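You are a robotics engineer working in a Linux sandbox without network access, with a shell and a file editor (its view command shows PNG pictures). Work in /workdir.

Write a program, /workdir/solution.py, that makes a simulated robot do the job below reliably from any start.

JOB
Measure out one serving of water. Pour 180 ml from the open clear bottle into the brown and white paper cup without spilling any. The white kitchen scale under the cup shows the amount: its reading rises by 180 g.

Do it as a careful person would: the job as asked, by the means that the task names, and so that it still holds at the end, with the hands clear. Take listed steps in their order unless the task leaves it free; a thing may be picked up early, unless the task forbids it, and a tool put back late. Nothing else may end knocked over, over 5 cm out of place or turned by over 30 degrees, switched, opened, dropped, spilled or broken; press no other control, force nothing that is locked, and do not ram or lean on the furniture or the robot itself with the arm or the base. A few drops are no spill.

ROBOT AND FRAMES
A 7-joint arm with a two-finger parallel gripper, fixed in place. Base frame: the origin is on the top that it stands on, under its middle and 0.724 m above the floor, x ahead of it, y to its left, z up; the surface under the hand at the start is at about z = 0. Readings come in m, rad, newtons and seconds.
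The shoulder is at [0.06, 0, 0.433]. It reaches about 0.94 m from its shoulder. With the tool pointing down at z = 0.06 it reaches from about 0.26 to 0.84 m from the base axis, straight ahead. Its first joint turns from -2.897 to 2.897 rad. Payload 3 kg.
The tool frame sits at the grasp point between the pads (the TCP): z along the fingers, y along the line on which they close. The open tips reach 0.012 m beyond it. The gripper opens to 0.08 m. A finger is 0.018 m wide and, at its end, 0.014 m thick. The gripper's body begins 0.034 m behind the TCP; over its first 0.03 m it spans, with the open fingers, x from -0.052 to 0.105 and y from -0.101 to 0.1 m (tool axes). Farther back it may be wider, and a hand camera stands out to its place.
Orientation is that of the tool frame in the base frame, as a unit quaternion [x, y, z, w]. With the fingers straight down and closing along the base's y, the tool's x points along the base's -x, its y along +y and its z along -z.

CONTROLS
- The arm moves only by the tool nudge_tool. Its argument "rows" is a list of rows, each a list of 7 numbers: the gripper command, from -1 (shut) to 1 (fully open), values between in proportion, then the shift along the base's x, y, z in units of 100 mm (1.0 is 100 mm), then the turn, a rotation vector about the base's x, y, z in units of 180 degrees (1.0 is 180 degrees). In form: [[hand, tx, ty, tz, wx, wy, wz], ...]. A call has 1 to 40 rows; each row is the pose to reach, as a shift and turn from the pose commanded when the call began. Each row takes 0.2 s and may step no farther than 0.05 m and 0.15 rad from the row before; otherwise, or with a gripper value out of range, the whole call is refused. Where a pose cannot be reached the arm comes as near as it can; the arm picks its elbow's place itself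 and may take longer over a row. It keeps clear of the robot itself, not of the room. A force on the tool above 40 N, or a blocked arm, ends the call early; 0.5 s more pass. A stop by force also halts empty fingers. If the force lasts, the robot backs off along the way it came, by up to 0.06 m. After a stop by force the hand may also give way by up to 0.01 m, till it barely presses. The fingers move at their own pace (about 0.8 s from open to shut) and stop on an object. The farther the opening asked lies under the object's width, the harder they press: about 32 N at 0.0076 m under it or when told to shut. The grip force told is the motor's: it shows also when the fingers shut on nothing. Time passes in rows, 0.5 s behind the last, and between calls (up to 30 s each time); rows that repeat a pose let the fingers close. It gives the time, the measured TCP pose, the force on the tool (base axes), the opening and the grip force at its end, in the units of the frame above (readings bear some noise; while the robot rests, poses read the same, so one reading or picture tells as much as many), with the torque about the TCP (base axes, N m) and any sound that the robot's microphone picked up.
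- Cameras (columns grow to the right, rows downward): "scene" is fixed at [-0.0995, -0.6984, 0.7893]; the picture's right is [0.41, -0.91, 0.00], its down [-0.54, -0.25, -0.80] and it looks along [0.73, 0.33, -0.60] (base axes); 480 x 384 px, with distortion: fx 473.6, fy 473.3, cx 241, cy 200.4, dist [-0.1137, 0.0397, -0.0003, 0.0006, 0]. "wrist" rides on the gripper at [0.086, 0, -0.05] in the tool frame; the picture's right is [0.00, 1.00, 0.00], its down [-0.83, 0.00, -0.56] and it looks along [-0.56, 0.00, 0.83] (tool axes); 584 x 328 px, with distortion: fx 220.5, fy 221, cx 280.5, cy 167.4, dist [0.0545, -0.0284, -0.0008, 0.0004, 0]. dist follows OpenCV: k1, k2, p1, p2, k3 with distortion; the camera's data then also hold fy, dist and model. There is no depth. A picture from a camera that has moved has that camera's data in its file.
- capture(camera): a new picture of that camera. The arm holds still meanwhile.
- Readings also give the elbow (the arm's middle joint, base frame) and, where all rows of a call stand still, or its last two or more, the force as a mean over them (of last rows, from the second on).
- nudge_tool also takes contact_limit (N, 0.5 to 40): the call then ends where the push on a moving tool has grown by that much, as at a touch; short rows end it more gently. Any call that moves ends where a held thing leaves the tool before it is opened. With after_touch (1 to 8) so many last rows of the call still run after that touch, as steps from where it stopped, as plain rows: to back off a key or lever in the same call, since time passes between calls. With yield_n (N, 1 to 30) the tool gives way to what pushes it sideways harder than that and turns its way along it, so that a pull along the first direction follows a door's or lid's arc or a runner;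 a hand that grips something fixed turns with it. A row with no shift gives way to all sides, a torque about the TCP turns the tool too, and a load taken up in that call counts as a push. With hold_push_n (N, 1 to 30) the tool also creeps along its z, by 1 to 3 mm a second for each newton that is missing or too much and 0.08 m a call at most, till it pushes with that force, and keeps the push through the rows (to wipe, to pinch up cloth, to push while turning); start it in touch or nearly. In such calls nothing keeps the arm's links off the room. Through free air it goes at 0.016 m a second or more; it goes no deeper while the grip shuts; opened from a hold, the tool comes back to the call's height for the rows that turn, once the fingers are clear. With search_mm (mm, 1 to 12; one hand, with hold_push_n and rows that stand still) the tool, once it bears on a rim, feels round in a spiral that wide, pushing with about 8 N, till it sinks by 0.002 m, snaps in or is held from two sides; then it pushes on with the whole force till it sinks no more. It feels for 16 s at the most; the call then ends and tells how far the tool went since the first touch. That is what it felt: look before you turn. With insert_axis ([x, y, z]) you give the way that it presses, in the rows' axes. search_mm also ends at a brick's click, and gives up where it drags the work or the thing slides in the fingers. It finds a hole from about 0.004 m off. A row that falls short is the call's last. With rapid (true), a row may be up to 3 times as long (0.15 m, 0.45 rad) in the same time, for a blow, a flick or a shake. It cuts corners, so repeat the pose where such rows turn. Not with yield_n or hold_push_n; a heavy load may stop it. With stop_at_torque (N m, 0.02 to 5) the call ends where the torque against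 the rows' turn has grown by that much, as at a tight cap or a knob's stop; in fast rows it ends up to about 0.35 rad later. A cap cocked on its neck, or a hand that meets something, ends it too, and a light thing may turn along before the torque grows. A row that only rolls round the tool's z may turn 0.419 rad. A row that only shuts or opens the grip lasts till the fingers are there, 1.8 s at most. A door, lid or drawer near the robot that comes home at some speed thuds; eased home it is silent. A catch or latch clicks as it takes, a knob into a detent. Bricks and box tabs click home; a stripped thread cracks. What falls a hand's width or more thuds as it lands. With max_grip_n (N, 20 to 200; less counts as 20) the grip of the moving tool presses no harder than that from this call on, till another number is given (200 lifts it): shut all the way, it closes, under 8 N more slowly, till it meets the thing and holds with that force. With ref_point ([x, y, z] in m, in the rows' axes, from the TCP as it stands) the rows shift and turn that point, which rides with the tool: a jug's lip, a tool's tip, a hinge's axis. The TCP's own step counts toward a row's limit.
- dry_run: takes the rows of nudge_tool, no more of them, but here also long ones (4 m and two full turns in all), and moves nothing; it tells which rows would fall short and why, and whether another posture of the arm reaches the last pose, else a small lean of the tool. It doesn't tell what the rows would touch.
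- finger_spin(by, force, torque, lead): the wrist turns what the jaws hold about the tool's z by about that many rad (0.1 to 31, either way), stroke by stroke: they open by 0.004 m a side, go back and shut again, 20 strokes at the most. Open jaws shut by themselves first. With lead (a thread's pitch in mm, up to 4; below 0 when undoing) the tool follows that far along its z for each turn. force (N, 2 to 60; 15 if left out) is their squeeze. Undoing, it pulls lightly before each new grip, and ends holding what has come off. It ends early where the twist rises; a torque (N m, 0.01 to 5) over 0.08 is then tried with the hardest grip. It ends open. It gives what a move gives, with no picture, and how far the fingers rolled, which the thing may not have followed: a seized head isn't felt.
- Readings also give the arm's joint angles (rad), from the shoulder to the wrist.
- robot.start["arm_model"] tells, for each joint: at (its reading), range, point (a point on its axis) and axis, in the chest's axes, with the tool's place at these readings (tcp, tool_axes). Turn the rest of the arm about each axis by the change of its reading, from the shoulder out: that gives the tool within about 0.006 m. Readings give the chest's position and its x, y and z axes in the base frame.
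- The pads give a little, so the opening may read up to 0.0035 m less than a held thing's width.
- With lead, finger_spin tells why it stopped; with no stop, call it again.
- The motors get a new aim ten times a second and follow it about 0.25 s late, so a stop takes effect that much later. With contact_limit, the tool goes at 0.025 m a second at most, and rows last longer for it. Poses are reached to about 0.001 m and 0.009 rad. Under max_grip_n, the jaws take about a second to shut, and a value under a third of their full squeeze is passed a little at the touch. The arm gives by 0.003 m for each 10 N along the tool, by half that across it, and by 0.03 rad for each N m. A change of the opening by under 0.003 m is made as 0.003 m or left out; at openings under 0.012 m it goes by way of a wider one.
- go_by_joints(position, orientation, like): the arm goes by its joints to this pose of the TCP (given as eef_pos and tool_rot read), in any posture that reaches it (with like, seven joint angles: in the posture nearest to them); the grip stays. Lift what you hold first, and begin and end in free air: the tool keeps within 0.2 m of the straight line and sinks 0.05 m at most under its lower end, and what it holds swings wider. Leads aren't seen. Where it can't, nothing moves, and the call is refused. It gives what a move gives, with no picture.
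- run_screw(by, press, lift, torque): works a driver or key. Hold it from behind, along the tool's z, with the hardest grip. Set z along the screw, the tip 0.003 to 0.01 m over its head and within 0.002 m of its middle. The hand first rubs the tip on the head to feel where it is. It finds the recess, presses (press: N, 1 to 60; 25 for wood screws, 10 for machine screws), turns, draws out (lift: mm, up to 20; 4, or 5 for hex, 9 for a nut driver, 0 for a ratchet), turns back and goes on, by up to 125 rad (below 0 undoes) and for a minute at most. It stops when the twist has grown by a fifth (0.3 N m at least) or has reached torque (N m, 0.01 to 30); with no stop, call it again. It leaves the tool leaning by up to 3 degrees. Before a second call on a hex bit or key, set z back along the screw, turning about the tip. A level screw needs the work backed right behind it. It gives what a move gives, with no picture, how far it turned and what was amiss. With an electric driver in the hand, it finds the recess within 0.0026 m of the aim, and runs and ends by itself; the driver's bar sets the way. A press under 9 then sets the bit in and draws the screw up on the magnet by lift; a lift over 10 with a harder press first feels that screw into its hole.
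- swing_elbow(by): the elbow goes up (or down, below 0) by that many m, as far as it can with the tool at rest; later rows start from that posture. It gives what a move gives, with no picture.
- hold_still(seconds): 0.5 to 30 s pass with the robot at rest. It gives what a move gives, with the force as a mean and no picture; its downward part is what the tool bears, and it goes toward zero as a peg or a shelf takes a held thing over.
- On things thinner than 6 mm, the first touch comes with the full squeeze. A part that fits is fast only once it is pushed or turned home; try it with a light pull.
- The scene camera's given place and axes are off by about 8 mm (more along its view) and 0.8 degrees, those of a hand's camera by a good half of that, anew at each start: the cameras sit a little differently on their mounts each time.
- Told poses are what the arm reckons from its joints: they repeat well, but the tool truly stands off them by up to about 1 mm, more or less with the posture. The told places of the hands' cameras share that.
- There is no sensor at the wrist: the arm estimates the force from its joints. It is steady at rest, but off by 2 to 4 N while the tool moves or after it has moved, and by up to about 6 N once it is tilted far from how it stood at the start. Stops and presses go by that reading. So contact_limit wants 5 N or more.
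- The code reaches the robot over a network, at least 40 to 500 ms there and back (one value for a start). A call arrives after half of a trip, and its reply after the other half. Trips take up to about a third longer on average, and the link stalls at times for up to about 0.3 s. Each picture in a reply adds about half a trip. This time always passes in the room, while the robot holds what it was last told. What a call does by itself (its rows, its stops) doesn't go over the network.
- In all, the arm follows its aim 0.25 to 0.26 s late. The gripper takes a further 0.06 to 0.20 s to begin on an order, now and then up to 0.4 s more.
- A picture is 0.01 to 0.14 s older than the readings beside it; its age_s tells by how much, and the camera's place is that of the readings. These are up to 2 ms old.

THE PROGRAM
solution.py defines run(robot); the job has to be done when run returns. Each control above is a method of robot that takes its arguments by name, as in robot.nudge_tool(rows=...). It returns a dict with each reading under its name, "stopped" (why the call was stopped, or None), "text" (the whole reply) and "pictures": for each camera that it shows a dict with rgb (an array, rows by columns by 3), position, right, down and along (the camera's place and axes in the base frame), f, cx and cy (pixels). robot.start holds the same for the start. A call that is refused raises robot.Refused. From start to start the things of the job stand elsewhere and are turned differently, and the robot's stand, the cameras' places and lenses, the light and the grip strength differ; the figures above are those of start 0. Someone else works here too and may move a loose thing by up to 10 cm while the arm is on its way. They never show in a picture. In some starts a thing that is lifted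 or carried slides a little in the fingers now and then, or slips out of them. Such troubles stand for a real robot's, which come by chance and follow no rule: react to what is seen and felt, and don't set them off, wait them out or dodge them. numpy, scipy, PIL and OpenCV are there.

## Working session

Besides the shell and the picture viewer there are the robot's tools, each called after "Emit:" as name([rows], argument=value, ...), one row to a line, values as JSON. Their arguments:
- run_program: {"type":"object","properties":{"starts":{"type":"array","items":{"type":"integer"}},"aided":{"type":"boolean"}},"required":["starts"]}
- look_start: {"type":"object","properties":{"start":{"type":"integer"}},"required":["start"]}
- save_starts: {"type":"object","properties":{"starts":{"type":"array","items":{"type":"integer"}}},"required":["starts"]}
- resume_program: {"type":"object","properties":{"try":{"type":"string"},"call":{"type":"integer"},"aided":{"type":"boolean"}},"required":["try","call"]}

Start 0 reads:
time: 0.0
eef_pos: [0.1997, -0.3451, 0.3702]
tool_rot: [0.0, 1.0, 0.0, 0.0]
wrist_force: [0.0, 0.0, 0.0]
wrist_torque: [0.0, 0.0, 0.0]
width: 0.08
grasp_force: 0.1
joint angles: [-1.175, -0.463, -0.012, 2.709, -0.007, 0.897, -1.18]
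elbow: [0.0328, 0.062, 0.7531]
chest position: [-0.0001, -0.0001, 0.433]
chest axes: [[1.0, 0.0, 0.0], [0.0, 1.0, 0.0], [0.0, 0.0, 1.0]]
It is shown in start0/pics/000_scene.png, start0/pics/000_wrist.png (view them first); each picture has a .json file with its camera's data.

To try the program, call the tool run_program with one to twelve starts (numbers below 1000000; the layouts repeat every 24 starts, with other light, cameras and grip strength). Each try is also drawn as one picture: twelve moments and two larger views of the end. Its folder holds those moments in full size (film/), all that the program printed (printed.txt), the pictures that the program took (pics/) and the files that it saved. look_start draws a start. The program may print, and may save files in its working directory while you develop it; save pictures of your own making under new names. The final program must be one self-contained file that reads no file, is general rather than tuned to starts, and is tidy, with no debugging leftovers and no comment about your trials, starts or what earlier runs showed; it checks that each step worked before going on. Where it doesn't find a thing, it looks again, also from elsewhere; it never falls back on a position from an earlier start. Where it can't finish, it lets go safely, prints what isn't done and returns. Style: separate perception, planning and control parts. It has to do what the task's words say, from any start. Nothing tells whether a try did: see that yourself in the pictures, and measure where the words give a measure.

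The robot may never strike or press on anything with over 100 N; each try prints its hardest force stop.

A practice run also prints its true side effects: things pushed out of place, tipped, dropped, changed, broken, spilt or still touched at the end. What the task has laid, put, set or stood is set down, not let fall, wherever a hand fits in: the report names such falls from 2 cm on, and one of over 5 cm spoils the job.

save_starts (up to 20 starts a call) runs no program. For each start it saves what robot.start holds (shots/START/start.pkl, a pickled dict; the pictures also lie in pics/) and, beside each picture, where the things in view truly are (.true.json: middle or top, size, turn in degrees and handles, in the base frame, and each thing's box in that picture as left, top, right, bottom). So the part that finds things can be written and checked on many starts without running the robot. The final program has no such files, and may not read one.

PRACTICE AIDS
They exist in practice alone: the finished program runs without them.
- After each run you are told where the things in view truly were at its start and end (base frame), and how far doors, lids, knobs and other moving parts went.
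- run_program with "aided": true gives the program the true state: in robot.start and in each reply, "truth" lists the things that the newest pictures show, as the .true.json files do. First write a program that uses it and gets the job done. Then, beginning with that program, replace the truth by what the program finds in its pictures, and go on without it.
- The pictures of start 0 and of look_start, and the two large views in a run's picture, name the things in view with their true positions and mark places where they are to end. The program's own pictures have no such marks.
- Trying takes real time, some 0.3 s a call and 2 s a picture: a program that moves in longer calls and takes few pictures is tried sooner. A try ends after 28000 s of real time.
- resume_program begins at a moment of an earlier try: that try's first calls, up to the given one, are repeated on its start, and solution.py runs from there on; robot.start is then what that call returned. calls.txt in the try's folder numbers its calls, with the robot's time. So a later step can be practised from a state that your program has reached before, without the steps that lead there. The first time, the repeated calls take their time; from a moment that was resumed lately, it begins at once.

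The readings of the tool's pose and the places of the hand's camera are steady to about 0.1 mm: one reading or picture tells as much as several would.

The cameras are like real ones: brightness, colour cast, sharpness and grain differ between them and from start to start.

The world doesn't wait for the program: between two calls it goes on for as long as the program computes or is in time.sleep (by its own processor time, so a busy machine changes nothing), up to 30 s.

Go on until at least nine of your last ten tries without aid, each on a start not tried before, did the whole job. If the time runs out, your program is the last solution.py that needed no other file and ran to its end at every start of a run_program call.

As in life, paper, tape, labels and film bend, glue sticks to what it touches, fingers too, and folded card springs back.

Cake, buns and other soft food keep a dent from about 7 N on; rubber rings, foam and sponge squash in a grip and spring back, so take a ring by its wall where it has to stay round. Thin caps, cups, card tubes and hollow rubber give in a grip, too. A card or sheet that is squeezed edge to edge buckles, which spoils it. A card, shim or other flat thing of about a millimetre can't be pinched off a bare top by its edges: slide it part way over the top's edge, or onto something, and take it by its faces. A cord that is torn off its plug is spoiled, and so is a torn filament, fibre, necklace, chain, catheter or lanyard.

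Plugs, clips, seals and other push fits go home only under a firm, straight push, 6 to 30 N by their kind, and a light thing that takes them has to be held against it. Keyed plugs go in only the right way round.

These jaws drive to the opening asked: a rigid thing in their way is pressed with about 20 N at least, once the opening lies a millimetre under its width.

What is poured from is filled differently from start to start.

```bash
cd /workdir; ls -laR . | head -50; cat start0/pics/*.json; nproc; python3 -c "import cv2, scipy, numpy; print(cv2.__version__, scipy.__version__, numpy.__version__)"; pip list 2>/dev/null
```

```text
.:
total 16
drwxr-xr-x  4 agent agent 4096 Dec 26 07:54 .
drwxr-xr-x 22 root  root  4096 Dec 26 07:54 ..
drwxr-xr-x  2 agent agent 4096 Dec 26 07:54 pics
drwxr-xr-x  3 agent agent 4096 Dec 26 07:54 start0

./pics:
total 8
drwxr-xr-x 2 agent agent 4096 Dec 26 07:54 .
drwxr-xr-x 4 agent agent 4096 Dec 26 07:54 ..

./start0:
total 12
drwxr-xr-x 3 agent agent 4096 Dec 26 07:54 .
drwxr-xr-x 4 agent agent 4096 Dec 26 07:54 ..
drwxr-xr-x 2 agent agent 4096 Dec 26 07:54 pics

./start0/pics:
total 520
drwxr-xr-x 2 agent agent   4096 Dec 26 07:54 .
drwxr-xr-x 3 agent agent   4096 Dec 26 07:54 ..
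-rw-r--r-- 1 agent agent    278 Jan  1  1970 000_scene.json
-rw-r--r-- 1 agent agent 239981 Jan  1  1970 000_scene.png
-rw-r--r-- 1 agent agent    270 Jan  1  1970 000_wrist.json
-rw-r--r-- 1 agent agent 271251 Jan  1  1970 000_wrist.png
{"position": [-0.0995, -0.6984, 0.7893], "right": [0.4137, -0.9104, 0.0], "down": [-0.5433, -0.2469, -0.8024], "along": [0.7305, 0.332, -0.5968], "f": 473.6, "cx": 241.0, "cy": 200.4, "fy": 473.3, "dist": [-0.1137, 0.0397, -0.0003, 0.0006, 0], "model": "radial", "age_s": 0.066}{"position": [0.1134, -0.3463, 0.421], "right": [-0.0003, 1.0, 0.0006], "down": [0.8272, 0.0, 0.5619], "along": [0.562, 0.0006, -0.8272], "f": 220.5, "cx": 280.5, "cy": 167.4, "fy": 221.0, "dist": [0.0545, -0.0284, -0.0008, 0.0004, 0], "model": "radial", "age_s": 0.029}2
4.12.0 1.16.1 2.3.5
```

View /workdir/start0/pics/000_scene.png

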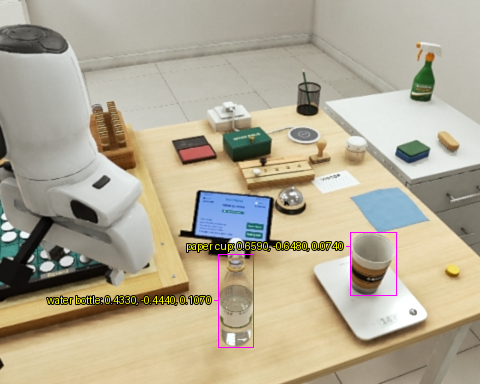

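View /workdir/start0/pics/000_wrist.png

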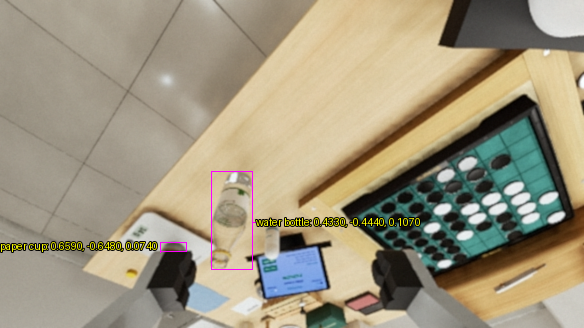

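Emit:
save_starts(starts=[0,1,2,3,4,5,6,7,8,9,10,11,12,13,14,15,16,17,18,19])

```text
shots/0: start.pkl, pics/000_scene.true.json, pics/000_wrist.true.json
shots/1: start.pkl, pics/000_scene.true.json, pics/000_wrist.true.json
shots/2: start.pkl, pics/000_scene.true.json, pics/000_wrist.true.json
shots/3: start.pkl, pics/000_scene.true.json, pics/000_wrist.true.json
shots/4: start.pkl, pics/000_scene.true.json, pics/000_wrist.true.json
shots/5: start.pkl, pics/000_scene.true.json, pics/000_wrist.true.json
shots/6: start.pkl, pics/000_scene.true.json, pics/000_wrist.true.json
shots/7: start.pkl, pics/000_scene.true.json, pics/000_wrist.true.json
shots/8: start.pkl, pics/000_scene.true.json, pics/000_wrist.true.json
shots/9: start.pkl, pics/000_scene.true.json, pics/000_wrist.true.json
shots/10: start.pkl, pics/000_scene.true.json, pics/000_wrist.true.json
shots/11: start.pkl, pics/000_scene.true.json, pics/000_wrist.true.json
shots/12: start.pkl, pics/000_scene.true.json, pics/000_wrist.true.json
shots/13: start.pkl, pics/000_scene.true.json, pics/000_wrist.true.json
shots/14: start.pkl, pics/000_scene.true.json, pics/000_wrist.true.json
shots/15: start.pkl, pics/000_scene.true.json, pics/000_wrist.true.json
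shots/16: start.pkl, pics/000_scene.true.json, pics/000_wrist.true.json
shots/17: start.pkl, pics/000_scene.true.json, pics/000_wrist.true.json
shots/18: start.pkl, pics/000_scene.true.json, pics/000_wrist.true.json
shots/19: start.pkl, pics/000_scene.true.json, pics/000_wrist.true.json
```

Emit:
save_starts(starts=[20,21,22,23,24,25,26,27,28,29,30,31,32,33,34,35,36,37,38,39])

```text
shots/20: start.pkl, pics/000_scene.true.json, pics/000_wrist.true.json
shots/21: start.pkl, pics/000_scene.true.json, pics/000_wrist.true.json
shots/22: start.pkl, pics/000_scene.true.json, pics/000_wrist.true.json
shots/23: start.pkl, pics/000_scene.true.json, pics/000_wrist.true.json
shots/24: start.pkl, pics/000_scene.true.json, pics/000_wrist.true.json
shots/25: start.pkl, pics/000_scene.true.json, pics/000_wrist.true.json
shots/26: start.pkl, pics/000_scene.true.json, pics/000_wrist.true.json
shots/27: start.pkl, pics/000_scene.true.json, pics/000_wrist.true.json
shots/28: start.pkl, pics/000_scene.true.json, pics/000_wrist.true.json
shots/29: start.pkl, pics/000_scene.true.json, pics/000_wrist.true.json
shots/30: start.pkl, pics/000_scene.true.json, pics/000_wrist.true.json
shots/31: start.pkl, pics/000_scene.true.json, pics/000_wrist.true.json
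shots/32: start.pkl, pics/000_scene.true.json, pics/000_wrist.true.json
shots/33: start.pkl, pics/000_scene.true.json, pics/000_wrist.true.json
shots/34: start.pkl, pics/000_scene.true.json, pics/000_wrist.true.json
shots/35: start.pkl, pics/000_scene.true.json, pics/000_wrist.true.json
shots/36: start.pkl, pics/000_scene.true.json, pics/000_wrist.true.json
shots/37: start.pkl, pics/000_scene.true.json, pics/000_wrist.true.json
shots/38: start.pkl, pics/000_scene.true.json, pics/000_wrist.true.json
shots/39: start.pkl, pics/000_scene.true.json, pics/000_wrist.true.json
```

```bash
cd /workdir; ls shots/0 shots/0/pics; cat shots/0/pics/*.true.json; python3 -c "
import pickle
s=pickle.load(open('shots/0/start.pkl','rb'))
for k,v in s.items():
    if k=='pictures':
        for c,p in v.items(): print(c,{a:(b if a!='rgb' else b.shape) for a,b in p.items()})
    else: print(k,v)
"
python3 - <<'E'
import json,pickle
for i in range(40):
    s=pickle.load(open(f'shots/{i}/start.pkl','rb'))
    t=json.load(open(f'shots/{i}/pics/000_scene.true.json'))
    print(i,s['eef_pos'],s['pictures']['scene']['position'],t)
E
```

```text
shots/0:
pics
start.pkl

shots/0/pics:
000_scene.json
000_scene.png
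000_scene.true.json
000_wrist.json
000_wrist.png
000_wrist.true.json
{"time_s": 0.0, "things": [{"name": "water bottle", "centre": [0.433, -0.444, 0.107], "size": [0.064, 0.064, 0.213], "yaw": 56.0, "tilt": 0, "foot_top_z": [0.0, 0.213], "box": [218, 254, 253, 347]}, {"name": "paper cup", "centre": [0.659, -0.648, 0.074], "size": [0.09, 0.088, 0.112], "yaw": -45.0, "tilt": 0, "foot_top_z": [0.018, 0.13], "box": [350, 232, 396, 295]}]}{"time_s": 0.0, "things": [{"name": "water bottle", "centre": [0.433, -0.444, 0.107], "size": [0.064, 0.064, 0.213], "yaw": 56.0, "tilt": 0, "foot_top_z": [0.0, 0.213], "box": [211, 171, 252, 269]}, {"name": "paper cup", "centre": [0.659, -0.648, 0.074], "size": [0.09, 0.088, 0.112], "yaw": -45.0, "tilt": 0, "foot_top_z": [0.018, 0.13], "box": [160, 242, 186, 251]}]}stopped None
text time: 0.0
eef_pos: [0.1997, -0.3451, 0.3702]
tool_rot: [0.0, 1.0, 0.0, 0.0]
wrist_force: [0.0, 0.0, 0.0]
wrist_torque: [0.0, 0.0, 0.0]
width: 0.08
grasp_force: 0.1
joint angles: [-1.175, -0.463, -0.012, 2.709, -0.007, 0.897, -1.18]
elbow: [0.0328, 0.062, 0.7531]
chest position: [-0.0001, -0.0001, 0.433]
chest axes: [[1.0, 0.0, 0.0], [0.0, 1.0, 0.0], [0.0, 0.0, 1.0]]
time 0.0
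eef_pos [0.1997, -0.3451, 0.3702]
tool_rot [0.0, 1.0, 0.0, 0.0]
wrist_force [0.0, 0.0, 0.0]
wrist_torque [0.0, 0.0, 0.0]
width 0.08
grasp_force 0.1
joint angles [-1.175, -0.463, -0.012, 2.709, -0.007, 0.897, -1.18]
elbow [0.0328, 0.062, 0.7531]
chest position [-0.0001, -0.0001, 0.433]
chest axes [[1.0, 0.0, 0.0], [0.0, 1.0, 0.0], [0.0, 0.0, 1.0]]
scene {'position': array([-0.0995, -0.6984,  0.7893]), 'right': array([ 0.4137, -0.9104,  0.    ]), 'down': array([-0.5433, -0.2469, -0.8024]), 'along': array([ 0.7305,  0.332 , -0.5968]), 'f': 473.6, 'cx': 241.0, 'cy': 200.4, 'fy': 473.3, 'dist': array([-0.1137,  0.0397, -0.0003,  0.0006,  0.    ]), 'model': 'radial', 'age_s': 0.066, 'rgb': (384, 480, 3)}
wrist {'position': array([ 0.1134, -0.3463,  0.421 ]), 'right': array([-3.e-04,  1.e+00,  6.e-04]), 'down': array([0.8272, 0.    , 0.5619]), 'along': array([ 5.620e-01,  6.000e-04, -8.272e-01]), 'f': 220.5, 'cx': 280.5, 'cy': 167.4, 'fy': 221.0, 'dist': array([ 0.0545, -0.0284, -0.0008,  0.0004,  0.    ]), 'model': 'radial', 'age_s': 0.029, 'rgb': (328, 584, 3)}
arm_model {'at': [-1.17391, -0.46251, -0.01309, 2.70823, -0.00733, 0.8964, -1.18072], 'range': [[-2.86234, 2.86234], [-1.72788, 1.72788], [-2.86234, 2.86234], [0.10472, 3.03687], [-2.86234, 2.86234], [-0.57596, 3.12414], [-3.64774, 2.07694]], 'point': [[0.06, 0.0, 0.0], [0.06, 0.0, 0.0], [0.0055, 0.13, 0.2828], [0.033, 0.0615, 0.3196], [0.166, -0.2637, 0.1441], [0.166, -0.2637, 0.1441], [0.1995, -0.345, 0.0371]], 'axis': [[0.0, 0.0, 1.0], [0.9222, 0.3866, 0.0], [-0.1725, 0.4115, 0.895], [0.9267, 0.3758, 0.0058], [0.2968, -0.7222, -0.6248], [0.925, 0.38, 0.0001], [-0.0001, 0.0006, -1.0]], 'slides': [False, False, False, False, False, False, False], 'tcp': [0.1995, -0.345, -0.0629], 'tool_axes': [[-1.0, 0.0003, 0.0001],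 [0.0003, 1.0, 0.0006], [-0.0001, 0.0006, -1.0]]}
0 [0.1997, -0.3451, 0.3702] [-0.0995 -0.6984  0.7893] {'time_s': 0.0, 'things': [{'name': 'water bottle', 'centre': [0.433, -0.444, 0.107], 'size': [0.064, 0.064, 0.213], 'yaw': 56.0, 'tilt': 0, 'foot_top_z': [0.0, 0.213], 'box': [218, 254, 253, 347]}, {'name': 'paper cup', 'centre': [0.659, -0.648, 0.074], 'size': [0.09, 0.088, 0.112], 'yaw': -45.0, 'tilt': 0, 'foot_top_z': [0.018, 0.13], 'box': [350, 232, 396, 295]}]}
1 [0.2091, -0.4115, 0.4438] [ 0.3669 -0.5356  1.0668] {'time_s': 0.0, 'things': [{'name': 'water bottle', 'centre': [0.358, -0.502, 0.107], 'size': [0.064, 0.064, 0.213], 'yaw': -68.0, 'tilt': 0, 'foot_top_z': [0.0, 0.213], 'box': [209, 233, 242, 265]}, {'name': 'paper cup', 'centre': [0.659, -0.648, 0.074], 'size': [0.09, 0.088, 0.112], 'yaw': -45.0, 'tilt': 0, 'foot_top_z': [0.018, 0.13], 'box': [329, 125, 376, 171]}]}
2 [0.3231, -0.429, 0.4099] [ 0.2234 -0.645   0.6612] {'time_s': 0.0, 'things': [{'name': 'water bottle', 'centre': [0.516, -0.423, 0.107], 'size': [0.064, 0.064, 0.213], 'yaw': 165.0, 'tilt': 0, 'foot_top_z': [0.0, 0.213], 'box': [266, 186, 295, 244]}, {'name': 'paper cup', 'centre': [0.659, -0.647, 0.074], 'size': [0.09, 0.088, 0.112], 'yaw': -45.0, 'tilt': 0, 'foot_top_z': [0.018, 0.13], 'box': [358, 229, 408, 274]}, {'name': 'hand gel cap', 'centre': [0.593, -0.368, 0.081], 'size': [0.036, 0.036, 0.029], 'yaw': -25.0, 'tilt': 0, 'foot_top_z': [0.066, 0.096], 'box': [283, 192, 295, 202]}]}
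3 [0.3066, -0.4456, 0.3624] [0.6526 0.8063 0.9959] {'time_s': 0.0, 'things': [{'name': 'water bottle', 'centre': [0.554, -0.435, 0.107], 'size': [0.064, 0.064, 0.213], 'yaw': -148.0, 'tilt': 0, 'foot_top_z': [0.0, 0.213], 'box': [223, 237, 243, 299]}, {'name': 'paper cup', 'centre': [0.659, -0.647, 0.074], 'size': [0.09, 0.088, 0.112], 'yaw': -45.0, 'tilt': 0, 'foot_top_z': [0.018, 0.13], 'box': [186, 222, 211, 259]}, {'name': 'hand gel cap', 'centre': [0.593, -0.368, 0.081], 'size': [0.036, 0.036, 0.029], 'yaw': -25.0, 'tilt': 0, 'foot_top_z': [0.066, 0.096], 'box': [217, 282, 228, 295]}, {'name': 'hand gel bottle', 'centre': [0.593, -0.368, 0.04], 'size': [0.036, 0.036, 0.08], 'yaw': -25.0, 'tilt': 0, 'foot_top_z': [0.0, 0.08], 'box': [217, 292, 229, 310]}]}
4 [0.2768, -0.3633, 0.4081] [ 0.4487 -0.3106  1.0618] {'time_s': 0.0, 'things': [{'name': 'water bottle', 'centre': [0.448, -0.365, 0.107], 'size': [0.064, 0.064, 0.213], 'yaw': -50.0, 'tilt': 0, 'foot_top_z': [0.0, 0.213], 'box': [251, 302, 284, 336]}, {'name': 'paper cup', 'centre': [0.659, -0.647, 0.074], 'size': [0.09, 0.088, 0.112], 'yaw': -45.0, 'tilt': 0, 'foot_top_z': [0.018, 0.13], 'box': [219, 135, 261, 184]}]}
5 [0.1896, -0.4556, 0.3856] [0.4014 0.4898 0.6679] {'time_s': 0.0, 'things': [{'name': 'water bottle', 'centre': [0.345, -0.369, 0.107], 'size': [0.064, 0.064, 0.213], 'yaw': -159.0, 'tilt': 0, 'foot_top_z': [0.0, 0.213], 'box': [280, 277, 298, 331]}, {'name': 'paper cup', 'centre': [0.659, -0.647, 0.074], 'size': [0.09, 0.088, 0.112], 'yaw': -45.0, 'tilt': 0, 'foot_top_z': [0.018, 0.13], 'box': [218, 260, 236, 287]}]}
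6 [0.0989, -0.4658, 0.4329] [ 0.7621 -0.1543  0.8796] {'time_s': 0.0, 'things': [{'name': 'water bottle', 'centre': [0.408, -0.481, 0.107], 'size': [0.064, 0.064, 0.213], 'yaw': 35.0, 'tilt': 0, 'foot_top_z': [0.0, 0.213], 'box': [257, 237, 290, 309]}, {'name': 'paper cup', 'centre': [0.659, -0.647, 0.074], 'size': [0.09, 0.088, 0.112], 'yaw': -45.0, 'tilt': 0, 'foot_top_z': [0.018, 0.13], 'box': [102, 263, 149, 322]}]}
7 [0.372, 0.2393, 0.3936] [ 0.0548 -0.4952  0.8218] {'time_s': 0.0, 'things': [{'name': 'water bottle', 'centre': [0.604, 0.032, 0.107], 'size': [0.064, 0.064, 0.213], 'yaw': -155.0, 'tilt': 0, 'foot_top_z': [0.0, 0.213], 'box': [235, 151, 249, 193]}, {'name': 'paper cup', 'centre': [0.974, 0.008, 0.074], 'size': [0.09, 0.088, 0.112], 'yaw': 0.0, 'tilt': 0, 'foot_top_z': [0.018, 0.13], 'box': [287, 131, 305, 157]}, {'name': 'reversi disc', 'centre': [0.37, 0.254, 0.057], 'size': [0.034, 0.034, 0.006], 'yaw': 30.0, 'tilt': 0, 'foot_top_z': [0.054, 0.06], 'box': [169, 179, 177, 185]}, {'name': 'reversi disc', 'centre': [0.413, 0.251, 0.057], 'size': [0.034, 0.034, 0.006], 'yaw': 67.0, 'tilt': 0, 'foot_top_z': [0.054, 0.06], 'box': [177, 174, 184, 181]}, {'name': 'reversi disc', 'centre': [0.328, 0.251, 0.057], 'size': [0.034, 0.034, 0.006], 'yaw': -81.0, 'tilt': 0, 'foot_top_z': [0.054, 0.06], 'box': [162, 184, 169, 190]}, {'name': 'reversi disc', 'centre': [0.369, 0.295, 0.057], 'size': [0.034, 0.034, 0.006], 'yaw': -155.0, 'tilt': 0, 'foot_top_z': [0.054, 0.06], 'box': [164, 174, 172, 181]}, {'name': 'reversi disc', 'centre': [0.33, 0.294, 0.057], 'size': [0.034, 0.034, 0.006], 'yaw': 131.0, 'tilt': 0, 'foot_top_z': [0.054, 0.06], 'box': [157, 179, 165, 185]}, {'name': 'reversi disc', 'centre': [0.411, 0.297, 0.057], 'size': [0.034, 0.034, 0.006], 'yaw':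 -44.0, 'tilt': 0, 'foot_top_z': [0.054, 0.06], 'box': [171, 171, 179, 176]}, {'name': 'reversi disc', 'centre': [0.454, 0.254, 0.057], 'size': [0.034, 0.034, 0.006], 'yaw': 141.0, 'tilt': 0, 'foot_top_z': [0.054, 0.06], 'box': [183, 171, 191, 176]}, {'name': 'reversi disc', 'centre': [0.289, 0.252, 0.057], 'size': [0.034, 0.034, 0.006], 'yaw': 168.0, 'tilt': 0, 'foot_top_z': [0.054, 0.06], 'box': [154, 188, 162, 194]}, {'name': 'reversi disc', 'centre': [0.372, 0.337, 0.057], 'size': [0.034, 0.034, 0.006], 'yaw': 57.0, 'tilt': 0, 'foot_top_z': [0.054, 0.06], 'box': [159, 170, 167, 176]}, {'name': 'reversi disc', 'centre': [0.286, 0.293, 0.057], 'size': [0.034, 0.034, 0.006], 'yaw': 20.0, 'tilt': 0, 'foot_top_z': [0.054, 0.06], 'box': [149, 184, 157, 190]}, {'name': 'reversi disc', 'centre': [0.457, 0.295, 0.057], 'size': [0.034, 0.034, 0.006], 'yaw': 104.0, 'tilt': 0, 'foot_top_z': [0.054, 0.06], 'box': [179, 166, 186, 172]}, {'name': 'reversi disc', 'centre': [0.413, 0.336, 0.057], 'size': [0.034, 0.034, 0.006], 'yaw': -118.0, 'tilt': 0, 'foot_top_z': [0.054, 0.06], 'box': [167, 166, 174, 172]}, {'name': 'reversi disc', 'centre': [0.328, 0.341, 0.057], 'size': [0.034, 0.034, 0.006], 'yaw': -54.0, 'tilt': 0, 'foot_top_z': [0.054, 0.06], 'box': [151, 174, 158, 180]}, {'name': 'reversi disc', 'centre': [0.499, 0.255, 0.057], 'size': [0.034, 0.034, 0.006], 'yaw': 178.0, 'tilt': 0, 'foot_top_z': [0.054, 0.06], 'box': [190, 166, 198, 171]}]}
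8 [0.1656, -0.4848, 0.3712] [ 0.4974 -0.4492  1.0595] {'time_s': 0.0, 'things': [{'name': 'water bottle', 'centre': [0.494, -0.396, 0.107], 'size': [0.064, 0.064, 0.213], 'yaw': 76.0, 'tilt': 0, 'foot_top_z': [0.0, 0.213], 'box': [201, 172, 231, 201]}, {'name': 'paper cup', 'centre': [0.659, -0.647, 0.074], 'size': [0.09, 0.088, 0.112], 'yaw': -45.0, 'tilt': 0, 'foot_top_z': [0.018, 0.13], 'box': [326, 195, 369, 236]}]}
9 [0.0992, -0.5488, 0.42] [ 0.4372 -0.4435  1.0611] {'time_s': 0.0, 'things': [{'name': 'water bottle', 'centre': [0.461, -0.505, 0.107], 'size': [0.064, 0.064, 0.213], 'yaw': -27.0, 'tilt': 0, 'foot_top_z': [0.0, 0.213], 'box': [237, 205, 263, 233]}, {'name': 'paper cup', 'centre': [0.659, -0.647, 0.074], 'size': [0.09, 0.088, 0.112], 'yaw': -45.0, 'tilt': 0, 'foot_top_z': [0.018, 0.13], 'box': [212, 107, 248, 147]}]}
10 [0.0927, -0.4539, 0.4642] [ 0.3903 -0.2913  1.127 ] {'time_s': 0.0, 'things': [{'name': 'water bottle', 'centre': [0.369, -0.276, 0.107], 'size': [0.064, 0.064, 0.213], 'yaw': 19.0, 'tilt': 0, 'foot_top_z': [0.0, 0.213], 'box': [233, 240, 252, 260]}, {'name': 'paper cup', 'centre': [0.659, -0.647, 0.074], 'size': [0.09, 0.088, 0.112], 'yaw': -45.0, 'tilt': 0, 'foot_top_z': [0.018, 0.13], 'box': [197, 104, 222, 136]}]}
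11 [0.41, -0.1693, 0.4616] [ 0.223  -0.644   0.8217] {'time_s': 0.0, 'things': [{'name': 'water bottle', 'centre': [0.422, -0.464, 0.107], 'size': [0.064, 0.064, 0.213], 'yaw': 160.0, 'tilt': 0, 'foot_top_z': [0.0, 0.213], 'box': [263, 274, 290, 316]}, {'name': 'paper cup', 'centre': [0.659, -0.647, 0.074], 'size': [0.09, 0.088, 0.112], 'yaw': -45.0, 'tilt': 0, 'foot_top_z': [0.018, 0.13], 'box': [362, 293, 408, 332]}, {'name': 'reversi disc', 'centre': [0.465, -0.106, 0.057], 'size': [0.034, 0.034, 0.006], 'yaw': 96.0, 'tilt': 0, 'foot_top_z': [0.054, 0.06], 'box': [231, 205, 240, 213]}, {'name': 'reversi disc', 'centre': [0.435, -0.079, 0.057], 'size': [0.034, 0.034, 0.006], 'yaw': 22.0, 'tilt': 0, 'foot_top_z': [0.054, 0.06], 'box': [221, 203, 230, 210]}, {'name': 'reversi disc', 'centre': [0.498, -0.136, 0.057], 'size': [0.034, 0.034, 0.006], 'yaw': 133.0, 'tilt': 0, 'foot_top_z': [0.054, 0.06], 'box': [243, 208, 252, 216]}, {'name': 'reversi disc', 'centre': [0.406, -0.047, 0.057], 'size': [0.034, 0.034, 0.006], 'yaw': -15.0, 'tilt': 0, 'foot_top_z': [0.054, 0.06], 'box': [211, 199, 220, 208]}, {'name': 'reversi disc', 'centre': [0.496, -0.079, 0.057], 'size': [0.034, 0.034, 0.006], 'yaw': 59.0, 'tilt': 0, 'foot_top_z': [0.054, 0.06], 'box': [236, 198, 245, 205]}, {'name': 'reversi disc', 'centre': [0.527, -0.108, 0.057], 'size': [0.034, 0.034, 0.006], 'yaw': -32.0, 'tilt': 0, 'foot_top_z': [0.054, 0.06], 'box': [246, 199, 256, 208]}, {'name': 'reversi disc', 'centre': [0.465, -0.045, 0.057], 'size': [0.034, 0.034, 0.006], 'yaw': -89.0, 'tilt': 0, 'foot_top_z': [0.054, 0.06], 'box': [225, 194, 234, 201]}, {'name': 'reversi disc', 'centre': [0.374, -0.019, 0.057], 'size': [0.034, 0.034, 0.006], 'yaw': -126.0, 'tilt': 0, 'foot_top_z': [0.054, 0.06], 'box': [200, 198,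 209, 205]}, {'name': 'reversi disc', 'centre': [0.434, -0.017, 0.057], 'size': [0.034, 0.034, 0.006], 'yaw': 160.0, 'tilt': 0, 'foot_top_z': [0.054, 0.06], 'box': [215, 192, 223, 199]}, {'name': 'reversi disc', 'centre': [0.525, -0.048, 0.057], 'size': [0.034, 0.034, 0.006], 'yaw': -52.0, 'tilt': 0, 'foot_top_z': [0.054, 0.06], 'box': [238, 189, 247, 197]}, {'name': 'reversi disc', 'centre': [0.494, -0.019, 0.057], 'size': [0.034, 0.034, 0.006], 'yaw': -163.0, 'tilt': 0, 'foot_top_z': [0.054, 0.06], 'box': [228, 188, 237, 195]}, {'name': 'reversi disc', 'centre': [0.556, -0.075, 0.057], 'size': [0.034, 0.034, 0.006], 'yaw': -69.0, 'tilt': 0, 'foot_top_z': [0.054, 0.06], 'box': [249, 191, 257, 199]}, {'name': 'reversi disc', 'centre': [0.406, 0.01, 0.057], 'size': [0.034, 0.034, 0.006], 'yaw': 86.0, 'tilt': 0, 'foot_top_z': [0.054, 0.06], 'box': [205, 189, 214, 197]}, {'name': 'reversi disc', 'centre': [0.466, 0.011, 0.057], 'size': [0.034, 0.034, 0.006], 'yaw': 12.0, 'tilt': 0, 'foot_top_z': [0.054, 0.06], 'box': [219, 185, 227, 192]}]}
12 [0.4003, -0.2733, 0.3894] [ 0.0621 -0.6775  0.8262] {'time_s': 0.0, 'things': [{'name': 'water bottle', 'centre': [0.505, -0.481, 0.107], 'size': [0.064, 0.064, 0.213], 'yaw': -81.0, 'tilt': 0, 'foot_top_z': [0.0, 0.213], 'box': [218, 261, 254, 347]}, {'name': 'paper cup', 'centre': [0.659, -0.648, 0.074], 'size': [0.09, 0.088, 0.112], 'yaw': -45.0, 'tilt': 0, 'foot_top_z': [0.018, 0.13], 'box': [327, 245, 376, 310]}, {'name': 'reversi disc', 'centre': [0.498, -0.137, 0.057], 'size': [0.034, 0.034, 0.006], 'yaw': 133.0, 'tilt': 0, 'foot_top_z': [0.054, 0.06], 'box': [77, 252, 94, 267]}, {'name': 'hand gel cap', 'centre': [0.592, -0.369, 0.081], 'size': [0.036, 0.036, 0.029], 'yaw': -25.0, 'tilt': 0, 'foot_top_z': [0.066, 0.096], 'box':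 [196, 248, 213, 269]}, {'name': 'reversi disc', 'centre': [0.465, -0.106, 0.057], 'size': [0.034, 0.034, 0.006], 'yaw': 96.0, 'tilt': 0, 'foot_top_z': [0.054, 0.06], 'box': [55, 259, 73, 274]}, {'name': 'reversi disc', 'centre': [0.435, -0.079, 0.057], 'size': [0.034, 0.034, 0.006], 'yaw': 22.0, 'tilt': 0, 'foot_top_z': [0.054, 0.06], 'box': [37, 265, 54, 280]}, {'name': 'reversi disc', 'centre': [0.527, -0.108, 0.057], 'size': [0.034, 0.034, 0.006], 'yaw': -32.0, 'tilt': 0, 'foot_top_z': [0.054, 0.06], 'box': [75, 238, 92, 252]}, {'name': 'reversi disc', 'centre': [0.496, -0.079, 0.057], 'size': [0.034, 0.034, 0.006], 'yaw': 59.0, 'tilt': 0, 'foot_top_z': [0.054, 0.06], 'box': [55, 244, 72, 258]}, {'name': 'reversi disc', 'centre': [0.406, -0.047, 0.057], 'size': [0.034, 0.034, 0.006], 'yaw': -15.0, 'tilt': 0, 'foot_top_z': [0.054, 0.06], 'box': [15, 269, 33, 285]}, {'name': 'reversi disc', 'centre': [0.465, -0.045, 0.057], 'size': [0.034, 0.034, 0.006], 'yaw': -89.0, 'tilt': 0, 'foot_top_z': [0.054, 0.06], 'box': [34, 249, 51, 263]}, {'name': 'hand gel bottle', 'centre': [0.592, -0.369, 0.04], 'size': [0.036, 0.036, 0.08], 'yaw': -25.0, 'tilt': 0, 'foot_top_z': [0.0, 0.08], 'box': [196, 263, 214, 287]}, {'name': 'reversi disc', 'centre': [0.556, -0.076, 0.057], 'size': [0.034, 0.034, 0.006], 'yaw': -69.0, 'tilt': 0, 'foot_top_z': [0.054, 0.06], 'box': [72, 225, 88, 238]}, {'name': 'reversi disc', 'centre': [0.374, -0.02, 0.057], 'size': [0.034, 0.034, 0.006], 'yaw': -126.0, 'tilt': 0, 'foot_top_z': [0.054, 0.06], 'box': [-6, 276, 12, 291]}, {'name': 'reversi disc', 'centre': [0.525, -0.048, 0.057], 'size': [0.034, 0.034, 0.006], 'yaw': -52.0, 'tilt': 0, 'foot_top_z': [0.054, 0.06], 'box': [53, 231, 69, 244]}, {'name': 'reversi disc', 'centre': [0.434, -0.017, 0.057],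 'size': [0.034, 0.034, 0.006], 'yaw': 160.0, 'tilt': 0, 'foot_top_z': [0.054, 0.06], 'box': [14, 255, 31, 270]}, {'name': 'tablet', 'centre': [0.682, -0.317, 0.077], 'size': [0.187, 0.114, 0.008], 'yaw': -73.0, 'tilt': 41, 'foot_top_z': [0.036, 0.117], 'box': [157, 192, 247, 251]}]}
< truncated lines 51-68 >
... 0.06]}, {'name': 'reversi disc', 'centre': [0.496, -0.079, 0.057], 'size': [0.034, 0.034, 0.006], 'yaw': 59.0, 'tilt': 0, 'foot_top_z': [0.054, 0.06]}, {'name': 'reversi disc', 'centre': [0.406, -0.047, 0.057], 'size': [0.034, 0.034, 0.006], 'yaw': -15.0, 'tilt': 0, 'foot_top_z': [0.054, 0.06]}]}
31 [0.3348, -0.2365, 0.4679] [0.0544 0.642  0.6646] {'time_s': 0.0, 'things': [{'name': 'water bottle', 'centre': [0.604, 0.032, 0.107], 'size': [0.064, 0.064, 0.213], 'yaw': -155.0, 'tilt': 0, 'foot_top_z': [0.0, 0.213], 'box': [188, 199, 207, 247]}, {'name': 'paper cup', 'centre': [0.974, 0.008, 0.074], 'size': [0.09, 0.088, 0.112], 'yaw': 0.0, 'tilt': 0, 'foot_top_z': [0.018, 0.13], 'box': [131, 191, 151, 217]}]}
32 [0.4567, -0.1843, 0.4025] [ 0.4692 -0.4488  1.0454] {'time_s': 0.0, 'things': [{'name': 'water bottle', 'centre': [0.494, -0.396, 0.107], 'size': [0.064, 0.064, 0.213], 'yaw': 76.0, 'tilt': 0, 'foot_top_z': [0.0, 0.213], 'box': [203, 200, 230, 226]}, {'name': 'paper cup', 'centre': [0.659, -0.647, 0.074], 'size': [0.09, 0.088, 0.112], 'yaw': -45.0, 'tilt': 0, 'foot_top_z': [0.018, 0.13], 'box': [272, 97, 309, 136]}, {'name': 'reversi disc', 'centre': [0.498, -0.136, 0.057], 'size': [0.034, 0.034, 0.006], 'yaw': 133.0, 'tilt': 0, 'foot_top_z': [0.054, 0.06], 'box': [118, 239, 131, 248]}, {'name': 'reversi disc', 'centre': [0.465, -0.106, 0.057], 'size': [0.034, 0.034, 0.006], 'yaw': 96.0, 'tilt': 0, 'foot_top_z': [0.054, 0.06]}, {'name': 'reversi disc', 'centre':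 [0.527, -0.108, 0.057], 'size': [0.034, 0.034, 0.006], 'yaw': -32.0, 'tilt': 0, 'foot_top_z': [0.054, 0.06], 'box': [104, 232, 117, 245]}, {'name': 'reversi disc', 'centre': [0.435, -0.079, 0.057], 'size': [0.034, 0.034, 0.006], 'yaw': 22.0, 'tilt': 0, 'foot_top_z': [0.054, 0.06]}, {'name': 'reversi disc', 'centre': [0.496, -0.079, 0.057], 'size': [0.034, 0.034, 0.006], 'yaw': 59.0, 'tilt': 0, 'foot_top_z': [0.054, 0.06]}, {'name': 'reversi disc', 'centre': [0.465, -0.045, 0.057], 'size': [0.034, 0.034, 0.006], 'yaw': -89.0, 'tilt': 0, 'foot_top_z': [0.054, 0.06]}, {'name': 'reversi disc', 'centre': [0.406, -0.047, 0.057], 'size': [0.034, 0.034, 0.006], 'yaw': -15.0, 'tilt': 0, 'foot_top_z': [0.054, 0.06]}, {'name': 'reversi disc', 'centre': [0.556, -0.075, 0.057], 'size': [0.034, 0.034, 0.006], 'yaw': -69.0, 'tilt': 0, 'foot_top_z': [0.054, 0.06], 'box': [88, 226, 102, 239]}, {'name': 'reversi disc', 'centre': [0.525, -0.048, 0.057], 'size': [0.034, 0.034, 0.006], 'yaw': -52.0, 'tilt': 0, 'foot_top_z': [0.054, 0.06], 'box': [84, 241, 96, 251]}, {'name': 'reversi disc', 'centre': [0.434, -0.017, 0.057], 'size': [0.034, 0.034, 0.006], 'yaw': 160.0, 'tilt': 0, 'foot_top_z': [0.054, 0.06]}, {'name': 'reversi disc', 'centre': [0.494, -0.019, 0.057], 'size': [0.034, 0.034, 0.006], 'yaw': -163.0, 'tilt': 0, 'foot_top_z': [0.054, 0.06]}, {'name': 'reversi disc', 'centre': [0.374, -0.019, 0.057], 'size': [0.034, 0.034, 0.006], 'yaw': -126.0, 'tilt': 0, 'foot_top_z': [0.054, 0.06], 'box': [92, 300, 105, 312]}, {'name': 'reversi disc', 'centre': [0.586, -0.047, 0.057], 'size': [0.034, 0.034, 0.006], 'yaw': -106.0, 'tilt': 0, 'foot_top_z': [0.054, 0.06], 'box': [76, 219, 88, 232]}, {'name': 'hand gel cap', 'centre': [0.593, -0.368, 0.081], 'size': [0.036, 0.036, 0.029], 'yaw': -25.0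, 'tilt': 0, 'foot_top_z': [0.066, 0.096], 'box': [187, 174, 202, 188]}]}
33 [0.4278, -0.2116, 0.4175] [ 0.2108 -0.7923  0.8715] {'time_s': 0.0, 'things': [{'name': 'water bottle', 'centre': [0.461, -0.505, 0.107], 'size': [0.064, 0.064, 0.213], 'yaw': -27.0, 'tilt': 0, 'foot_top_z': [0.0, 0.213], 'box': [203, 270, 238, 343]}, {'name': 'paper cup', 'centre': [0.659, -0.648, 0.074], 'size': [0.09, 0.088, 0.112], 'yaw': -45.0, 'tilt': 0, 'foot_top_z': [0.018, 0.13], 'box': [324, 262, 374, 323]}, {'name': 'reversi disc', 'centre': [0.498, -0.137, 0.057], 'size': [0.034, 0.034, 0.006], 'yaw': 133.0, 'tilt': 0, 'foot_top_z': [0.054, 0.06], 'box': [119, 194, 134, 207]}, {'name': 'reversi disc', 'centre': [0.465, -0.106, 0.057], 'size': [0.034, 0.034, 0.006], 'yaw': 96.0, 'tilt': 0, 'foot_top_z': [0.054, 0.06], 'box': [100, 194, 115, 207]}, {'name': 'reversi disc', 'centre': [0.435, -0.079, 0.057], 'size': [0.034, 0.034, 0.006], 'yaw': 22.0, 'tilt': 0, 'foot_top_z': [0.054, 0.06], 'box': [83, 194, 98, 207]}, {'name': 'reversi disc', 'centre': [0.527, -0.108, 0.057], 'size': [0.034, 0.034, 0.006], 'yaw': -32.0, 'tilt': 0, 'foot_top_z': [0.054, 0.06], 'box': [123, 181, 137, 193]}, {'name': 'reversi disc', 'centre': [0.496, -0.079, 0.057], 'size': [0.034, 0.034, 0.006], 'yaw': 59.0, 'tilt': 0, 'foot_top_z': [0.054, 0.06], 'box': [105, 181, 120, 193]}, {'name': 'reversi disc', 'centre': [0.406, -0.047, 0.057], 'size': [0.034, 0.034, 0.006], 'yaw': -15.0, 'tilt': 0, 'foot_top_z': [0.054, 0.06], 'box': [65, 193, 81, 206]}, {'name': 'reversi disc', 'centre': [0.465, -0.045, 0.057], 'size': [0.034, 0.034, 0.006], 'yaw': -89.0, 'tilt': 0, 'foot_top_z': [0.054, 0.06], 'box': [87, 180, 101, 193]}, {'name': 'hand gel cap', 'centre': [0.592, -0.369, 0.081], 'size': [0.036, 0.036, 0.029], 'yaw':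 -25.0, 'tilt': 0, 'foot_top_z': [0.066, 0.096], 'box': [214, 222, 231, 241]}, {'name': 'reversi disc', 'centre': [0.556, -0.076, 0.057], 'size': [0.034, 0.034, 0.006], 'yaw': -69.0, 'tilt': 0, 'foot_top_z': [0.054, 0.06], 'box': [124, 168, 139, 180]}, {'name': 'reversi disc', 'centre': [0.525, -0.048, 0.057], 'size': [0.034, 0.034, 0.006], 'yaw': -52.0, 'tilt': 0, 'foot_top_z': [0.054, 0.06], 'box': [108, 169, 122, 180]}, {'name': 'reversi disc', 'centre': [0.434, -0.017, 0.057], 'size': [0.034, 0.034, 0.006], 'yaw': 160.0, 'tilt': 0, 'foot_top_z': [0.054, 0.06], 'box': [70, 180, 84, 193]}, {'name': 'reversi disc', 'centre': [0.374, -0.02, 0.057], 'size': [0.034, 0.034, 0.006], 'yaw': -126.0, 'tilt': 0, 'foot_top_z': [0.054, 0.06], 'box': [48, 194, 63, 206]}, {'name': 'reversi disc', 'centre': [0.494, -0.019, 0.057], 'size': [0.034, 0.034, 0.006], 'yaw': -163.0, 'tilt': 0, 'foot_top_z': [0.054, 0.06], 'box': [91, 169, 105, 180]}, {'name': 'reversi disc', 'centre': [0.406, 0.01, 0.057], 'size': [0.034, 0.034, 0.006], 'yaw': 86.0, 'tilt': 0, 'foot_top_z': [0.054, 0.06], 'box': [54, 180, 69, 193]}]}
34 [0.3926, 0.0079, 0.456] [ 0.4007 -0.3034  1.1263] {'time_s': 0.0, 'things': [{'name': 'water bottle', 'centre': [0.369, -0.276, 0.107], 'size': [0.064, 0.064, 0.213], 'yaw': 19.0, 'tilt': 0, 'foot_top_z': [0.0, 0.213], 'box': [233, 243, 253, 264]}, {'name': 'paper cup', 'centre': [0.659, -0.647, 0.074], 'size': [0.09, 0.088, 0.112], 'yaw': -45.0, 'tilt': 0, 'foot_top_z': [0.018, 0.13], 'box': [184, 105, 211, 137]}, {'name': 'reversi disc', 'centre': [0.406, 0.01, 0.057], 'size': [0.034, 0.034, 0.006], 'yaw': 86.0, 'tilt': 0, 'foot_top_z': [0.054, 0.06], 'box': [198, 324, 208, 336]}, {'name': 'reversi disc', 'centre': [0.374, -0.019, 0.057], 'size': [0.034, 0.034, 0.006], 'yaw':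 -126.0, 'tilt': 0, 'foot_top_z': [0.054, 0.06], 'box': [210, 319, 220, 331]}, {'name': 'reversi disc', 'centre': [0.374, 0.04, 0.057], 'size': [0.034, 0.034, 0.006], 'yaw': -25.0, 'tilt': 0, 'foot_top_z': [0.054, 0.06], 'box': [204, 337, 214, 348]}, {'name': 'reversi disc', 'centre': [0.347, 0.01, 0.057], 'size': [0.034, 0.034, 0.006], 'yaw': 123.0, 'tilt': 0, 'foot_top_z': [0.054, 0.06], 'box': [214, 331, 225, 342]}, {'name': 'reversi disc', 'centre': [0.434, -0.017, 0.057], 'size': [0.034, 0.034, 0.006], 'yaw': 160.0, 'tilt': 0, 'foot_top_z': [0.054, 0.06], 'box': [193, 314, 203, 325]}, {'name': 'reversi disc', 'centre': [0.406, -0.047, 0.057], 'size': [0.034, 0.034, 0.006], 'yaw': -15.0, 'tilt': 0, 'foot_top_z': [0.054, 0.06], 'box': [203, 308, 214, 319]}, {'name': 'reversi disc', 'centre': [0.438, 0.045, 0.057], 'size': [0.034, 0.034, 0.006], 'yaw': -99.0, 'tilt': 0, 'foot_top_z': [0.054, 0.06], 'box': [185, 331, 196, 342]}, {'name': 'reversi disc', 'centre': [0.405, 0.072, 0.057], 'size': [0.034, 0.034, 0.006], 'yaw': -173.0, 'tilt': 0, 'foot_top_z': [0.054, 0.06]}, {'name': 'reversi disc', 'centre': [0.466, 0.011, 0.057], 'size': [0.034, 0.034, 0.006], 'yaw': 12.0, 'tilt': 0, 'foot_top_z': [0.054, 0.06], 'box': [180, 319, 191, 330]}, {'name': 'reversi disc', 'centre': [0.345, 0.072, 0.057], 'size': [0.034, 0.034, 0.006], 'yaw': -136.0, 'tilt': 0, 'foot_top_z': [0.054, 0.06], 'box': [210, 349, 220, 360]}, {'name': 'reversi disc', 'centre': [0.465, -0.045, 0.057], 'size': [0.034, 0.034, 0.006], 'yaw': -89.0, 'tilt': 0, 'foot_top_z': [0.054, 0.06], 'box': [186, 303, 197, 313]}, {'name': 'reversi disc', 'centre': [0.435, -0.079, 0.057], 'size': [0.034, 0.034, 0.006], 'yaw': 22.0, 'tilt': 0, 'foot_top_z': [0.054, 0.06], 'box': [199, 297, 210, 307]}, {'name': 'reversi disc',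 'centre': [0.466, 0.071, 0.057], 'size': [0.034, 0.034, 0.006], 'yaw': 150.0, 'tilt': 0, 'foot_top_z': [0.054, 0.06], 'box': [174, 336, 185, 346]}, {'name': 'reversi disc', 'centre': [0.437, 0.102, 0.057], 'size': [0.034, 0.034, 0.006], 'yaw': 39.0, 'tilt': 0, 'foot_top_z': [0.054, 0.06], 'box': [180, 347, 189, 358]}]}
35 [0.1843, -0.4029, 0.4443] [ 0.2216 -0.6439  0.6614] {'time_s': 0.0, 'things': [{'name': 'water bottle', 'centre': [0.422, -0.465, 0.107], 'size': [0.064, 0.064, 0.213], 'yaw': 160.0, 'tilt': 0, 'foot_top_z': [0.0, 0.213], 'box': [288, 243, 327, 298]}, {'name': 'paper cup', 'centre': [0.659, -0.648, 0.074], 'size': [0.09, 0.088, 0.112], 'yaw': -45.0, 'tilt': 0, 'foot_top_z': [0.018, 0.13], 'box': [408, 294, 481, 345]}]}
36 [0.3125, -0.3813, 0.4477] [ 0.0821 -0.8196  0.796 ] {'time_s': 0.0, 'things': [{'name': 'water bottle', 'centre': [0.505, -0.481, 0.107], 'size': [0.064, 0.064, 0.213], 'yaw': -81.0, 'tilt': 0, 'foot_top_z': [0.0, 0.213], 'box': [223, 237, 259, 327]}, {'name': 'paper cup', 'centre': [0.659, -0.647, 0.074], 'size': [0.09, 0.088, 0.112], 'yaw': -45.0, 'tilt': 0, 'foot_top_z': [0.018, 0.13], 'box': [338, 248, 387, 315]}]}
37 [0.0041, -0.3825, 0.4098] [ 0.588  -0.4581  1.0958] {'time_s': 0.0, 'things': [{'name': 'water bottle', 'centre': [0.528, -0.52, 0.107], 'size': [0.064, 0.064, 0.213], 'yaw': -9.0, 'tilt': 0, 'foot_top_z': [0.0, 0.213], 'box': [219, 175, 250, 210]}, {'name': 'paper cup', 'centre': [0.659, -0.647, 0.074], 'size': [0.09, 0.088, 0.112], 'yaw': -45.0, 'tilt': 0, 'foot_top_z': [0.018, 0.13], 'box': [124, 176, 169, 219]}]}
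38 [0.503, -0.0726, 0.4061] [-0.0402 -0.6488  0.8417] {'time_s': 0.0, 'things': [{'name': 'water bottle', 'centre': [0.33, -0.323, 0.107], 'size': [0.064, 0.064, 0.213], 'yaw': 138.0, 'tilt': 0, 'foot_top_z': [0.0, 0.213], 'box': [184, 252, 214, 316]}, {'name': 'paper cup', 'centre': [0.659, -0.647, 0.074], 'size': [0.09, 0.088, 0.112], 'yaw': -45.0, 'tilt': 0, 'foot_top_z': [0.018, 0.13], 'box': [350, 226, 389, 273]}, {'name': 'reversi disc', 'centre': [0.496, -0.079, 0.057], 'size': [0.034, 0.034, 0.006], 'yaw': 59.0, 'tilt': 0, 'foot_top_z': [0.054, 0.06], 'box': [160, 213, 172, 222]}, {'name': 'reversi disc', 'centre': [0.525, -0.048, 0.057], 'size': [0.034, 0.034, 0.006], 'yaw': -52.0, 'tilt': 0, 'foot_top_z': [0.054, 0.06], 'box': [158, 204, 169, 213]}, {'name': 'reversi disc', 'centre': [0.527, -0.108, 0.057], 'size': [0.034, 0.034, 0.006], 'yaw': -32.0, 'tilt': 0, 'foot_top_z': [0.054, 0.06], 'box': [174, 210, 185, 219]}, {'name': 'reversi disc', 'centre': [0.465, -0.045, 0.057], 'size': [0.034, 0.034, 0.006], 'yaw': -89.0, 'tilt': 0, 'foot_top_z': [0.054, 0.06], 'box': [145, 215, 157, 225]}, {'name': 'reversi disc', 'centre': [0.465, -0.106, 0.057], 'size': [0.034, 0.034, 0.006], 'yaw': 96.0, 'tilt': 0, 'foot_top_z': [0.054, 0.06], 'box': [160, 223, 172, 233]}, {'name': 'reversi disc', 'centre': [0.556, -0.075, 0.057], 'size': [0.034, 0.034, 0.006], 'yaw': -69.0, 'tilt': 0, 'foot_top_z': [0.054, 0.06], 'box': [171, 200, 183, 209]}, {'name': 'reversi disc', 'centre': [0.494, -0.019, 0.057], 'size': [0.034, 0.034, 0.006], 'yaw': -163.0, 'tilt': 0, 'foot_top_z': [0.054, 0.06], 'box': [144, 207, 156, 216]}, {'name': 'reversi disc', 'centre': [0.498, -0.136, 0.057], 'size': [0.034, 0.034, 0.006], 'yaw': 133.0, 'tilt': 0, 'foot_top_z': [0.054, 0.06], 'box': [175, 219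, 187, 229]}, {'name': 'reversi disc', 'centre': [0.435, -0.079, 0.057], 'size': [0.034, 0.034, 0.006], 'yaw': 22.0, 'tilt': 0, 'foot_top_z': [0.054, 0.06], 'box': [147, 225, 159, 235]}, {'name': 'reversi disc', 'centre': [0.554, -0.021, 0.057], 'size': [0.034, 0.034, 0.006], 'yaw': -143.0, 'tilt': 0, 'foot_top_z': [0.054, 0.06], 'box': [158, 195, 168, 204]}, {'name': 'reversi disc', 'centre': [0.586, -0.047, 0.057], 'size': [0.034, 0.034, 0.006], 'yaw': -106.0, 'tilt': 0, 'foot_top_z': [0.054, 0.06], 'box': [170, 192, 181, 200]}, {'name': 'reversi disc', 'centre': [0.527, 0.011, 0.057], 'size': [0.034, 0.034, 0.006], 'yaw': 49.0, 'tilt': 0, 'foot_top_z': [0.054, 0.06], 'box': [144, 197, 156, 206]}, {'name': 'reversi disc', 'centre': [0.434, -0.017, 0.057], 'size': [0.034, 0.034, 0.006], 'yaw': 160.0, 'tilt': 0, 'foot_top_z': [0.054, 0.06], 'box': [131, 218, 143, 227]}, {'name': 'reversi disc', 'centre': [0.466, 0.011, 0.057], 'size': [0.034, 0.034, 0.006], 'yaw': 12.0, 'tilt': 0, 'foot_top_z': [0.054, 0.06], 'box': [131, 208, 143, 217]}]}
39 [0.2628, -0.4323, 0.4363] [ 0.9335 -0.1987  0.8097] {'time_s': 0.0, 'things': [{'name': 'water bottle', 'centre': [0.402, -0.499, 0.107], 'size': [0.064, 0.064, 0.213], 'yaw': 145.0, 'tilt': 0, 'foot_top_z': [0.0, 0.213], 'box': [255, 208, 289, 296]}, {'name': 'paper cup', 'centre': [0.659, -0.647, 0.074], 'size': [0.09, 0.088, 0.112], 'yaw': -45.0, 'tilt': 0, 'foot_top_z': [0.018, 0.13], 'box': [96, 278, 149, 347]}]}
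```

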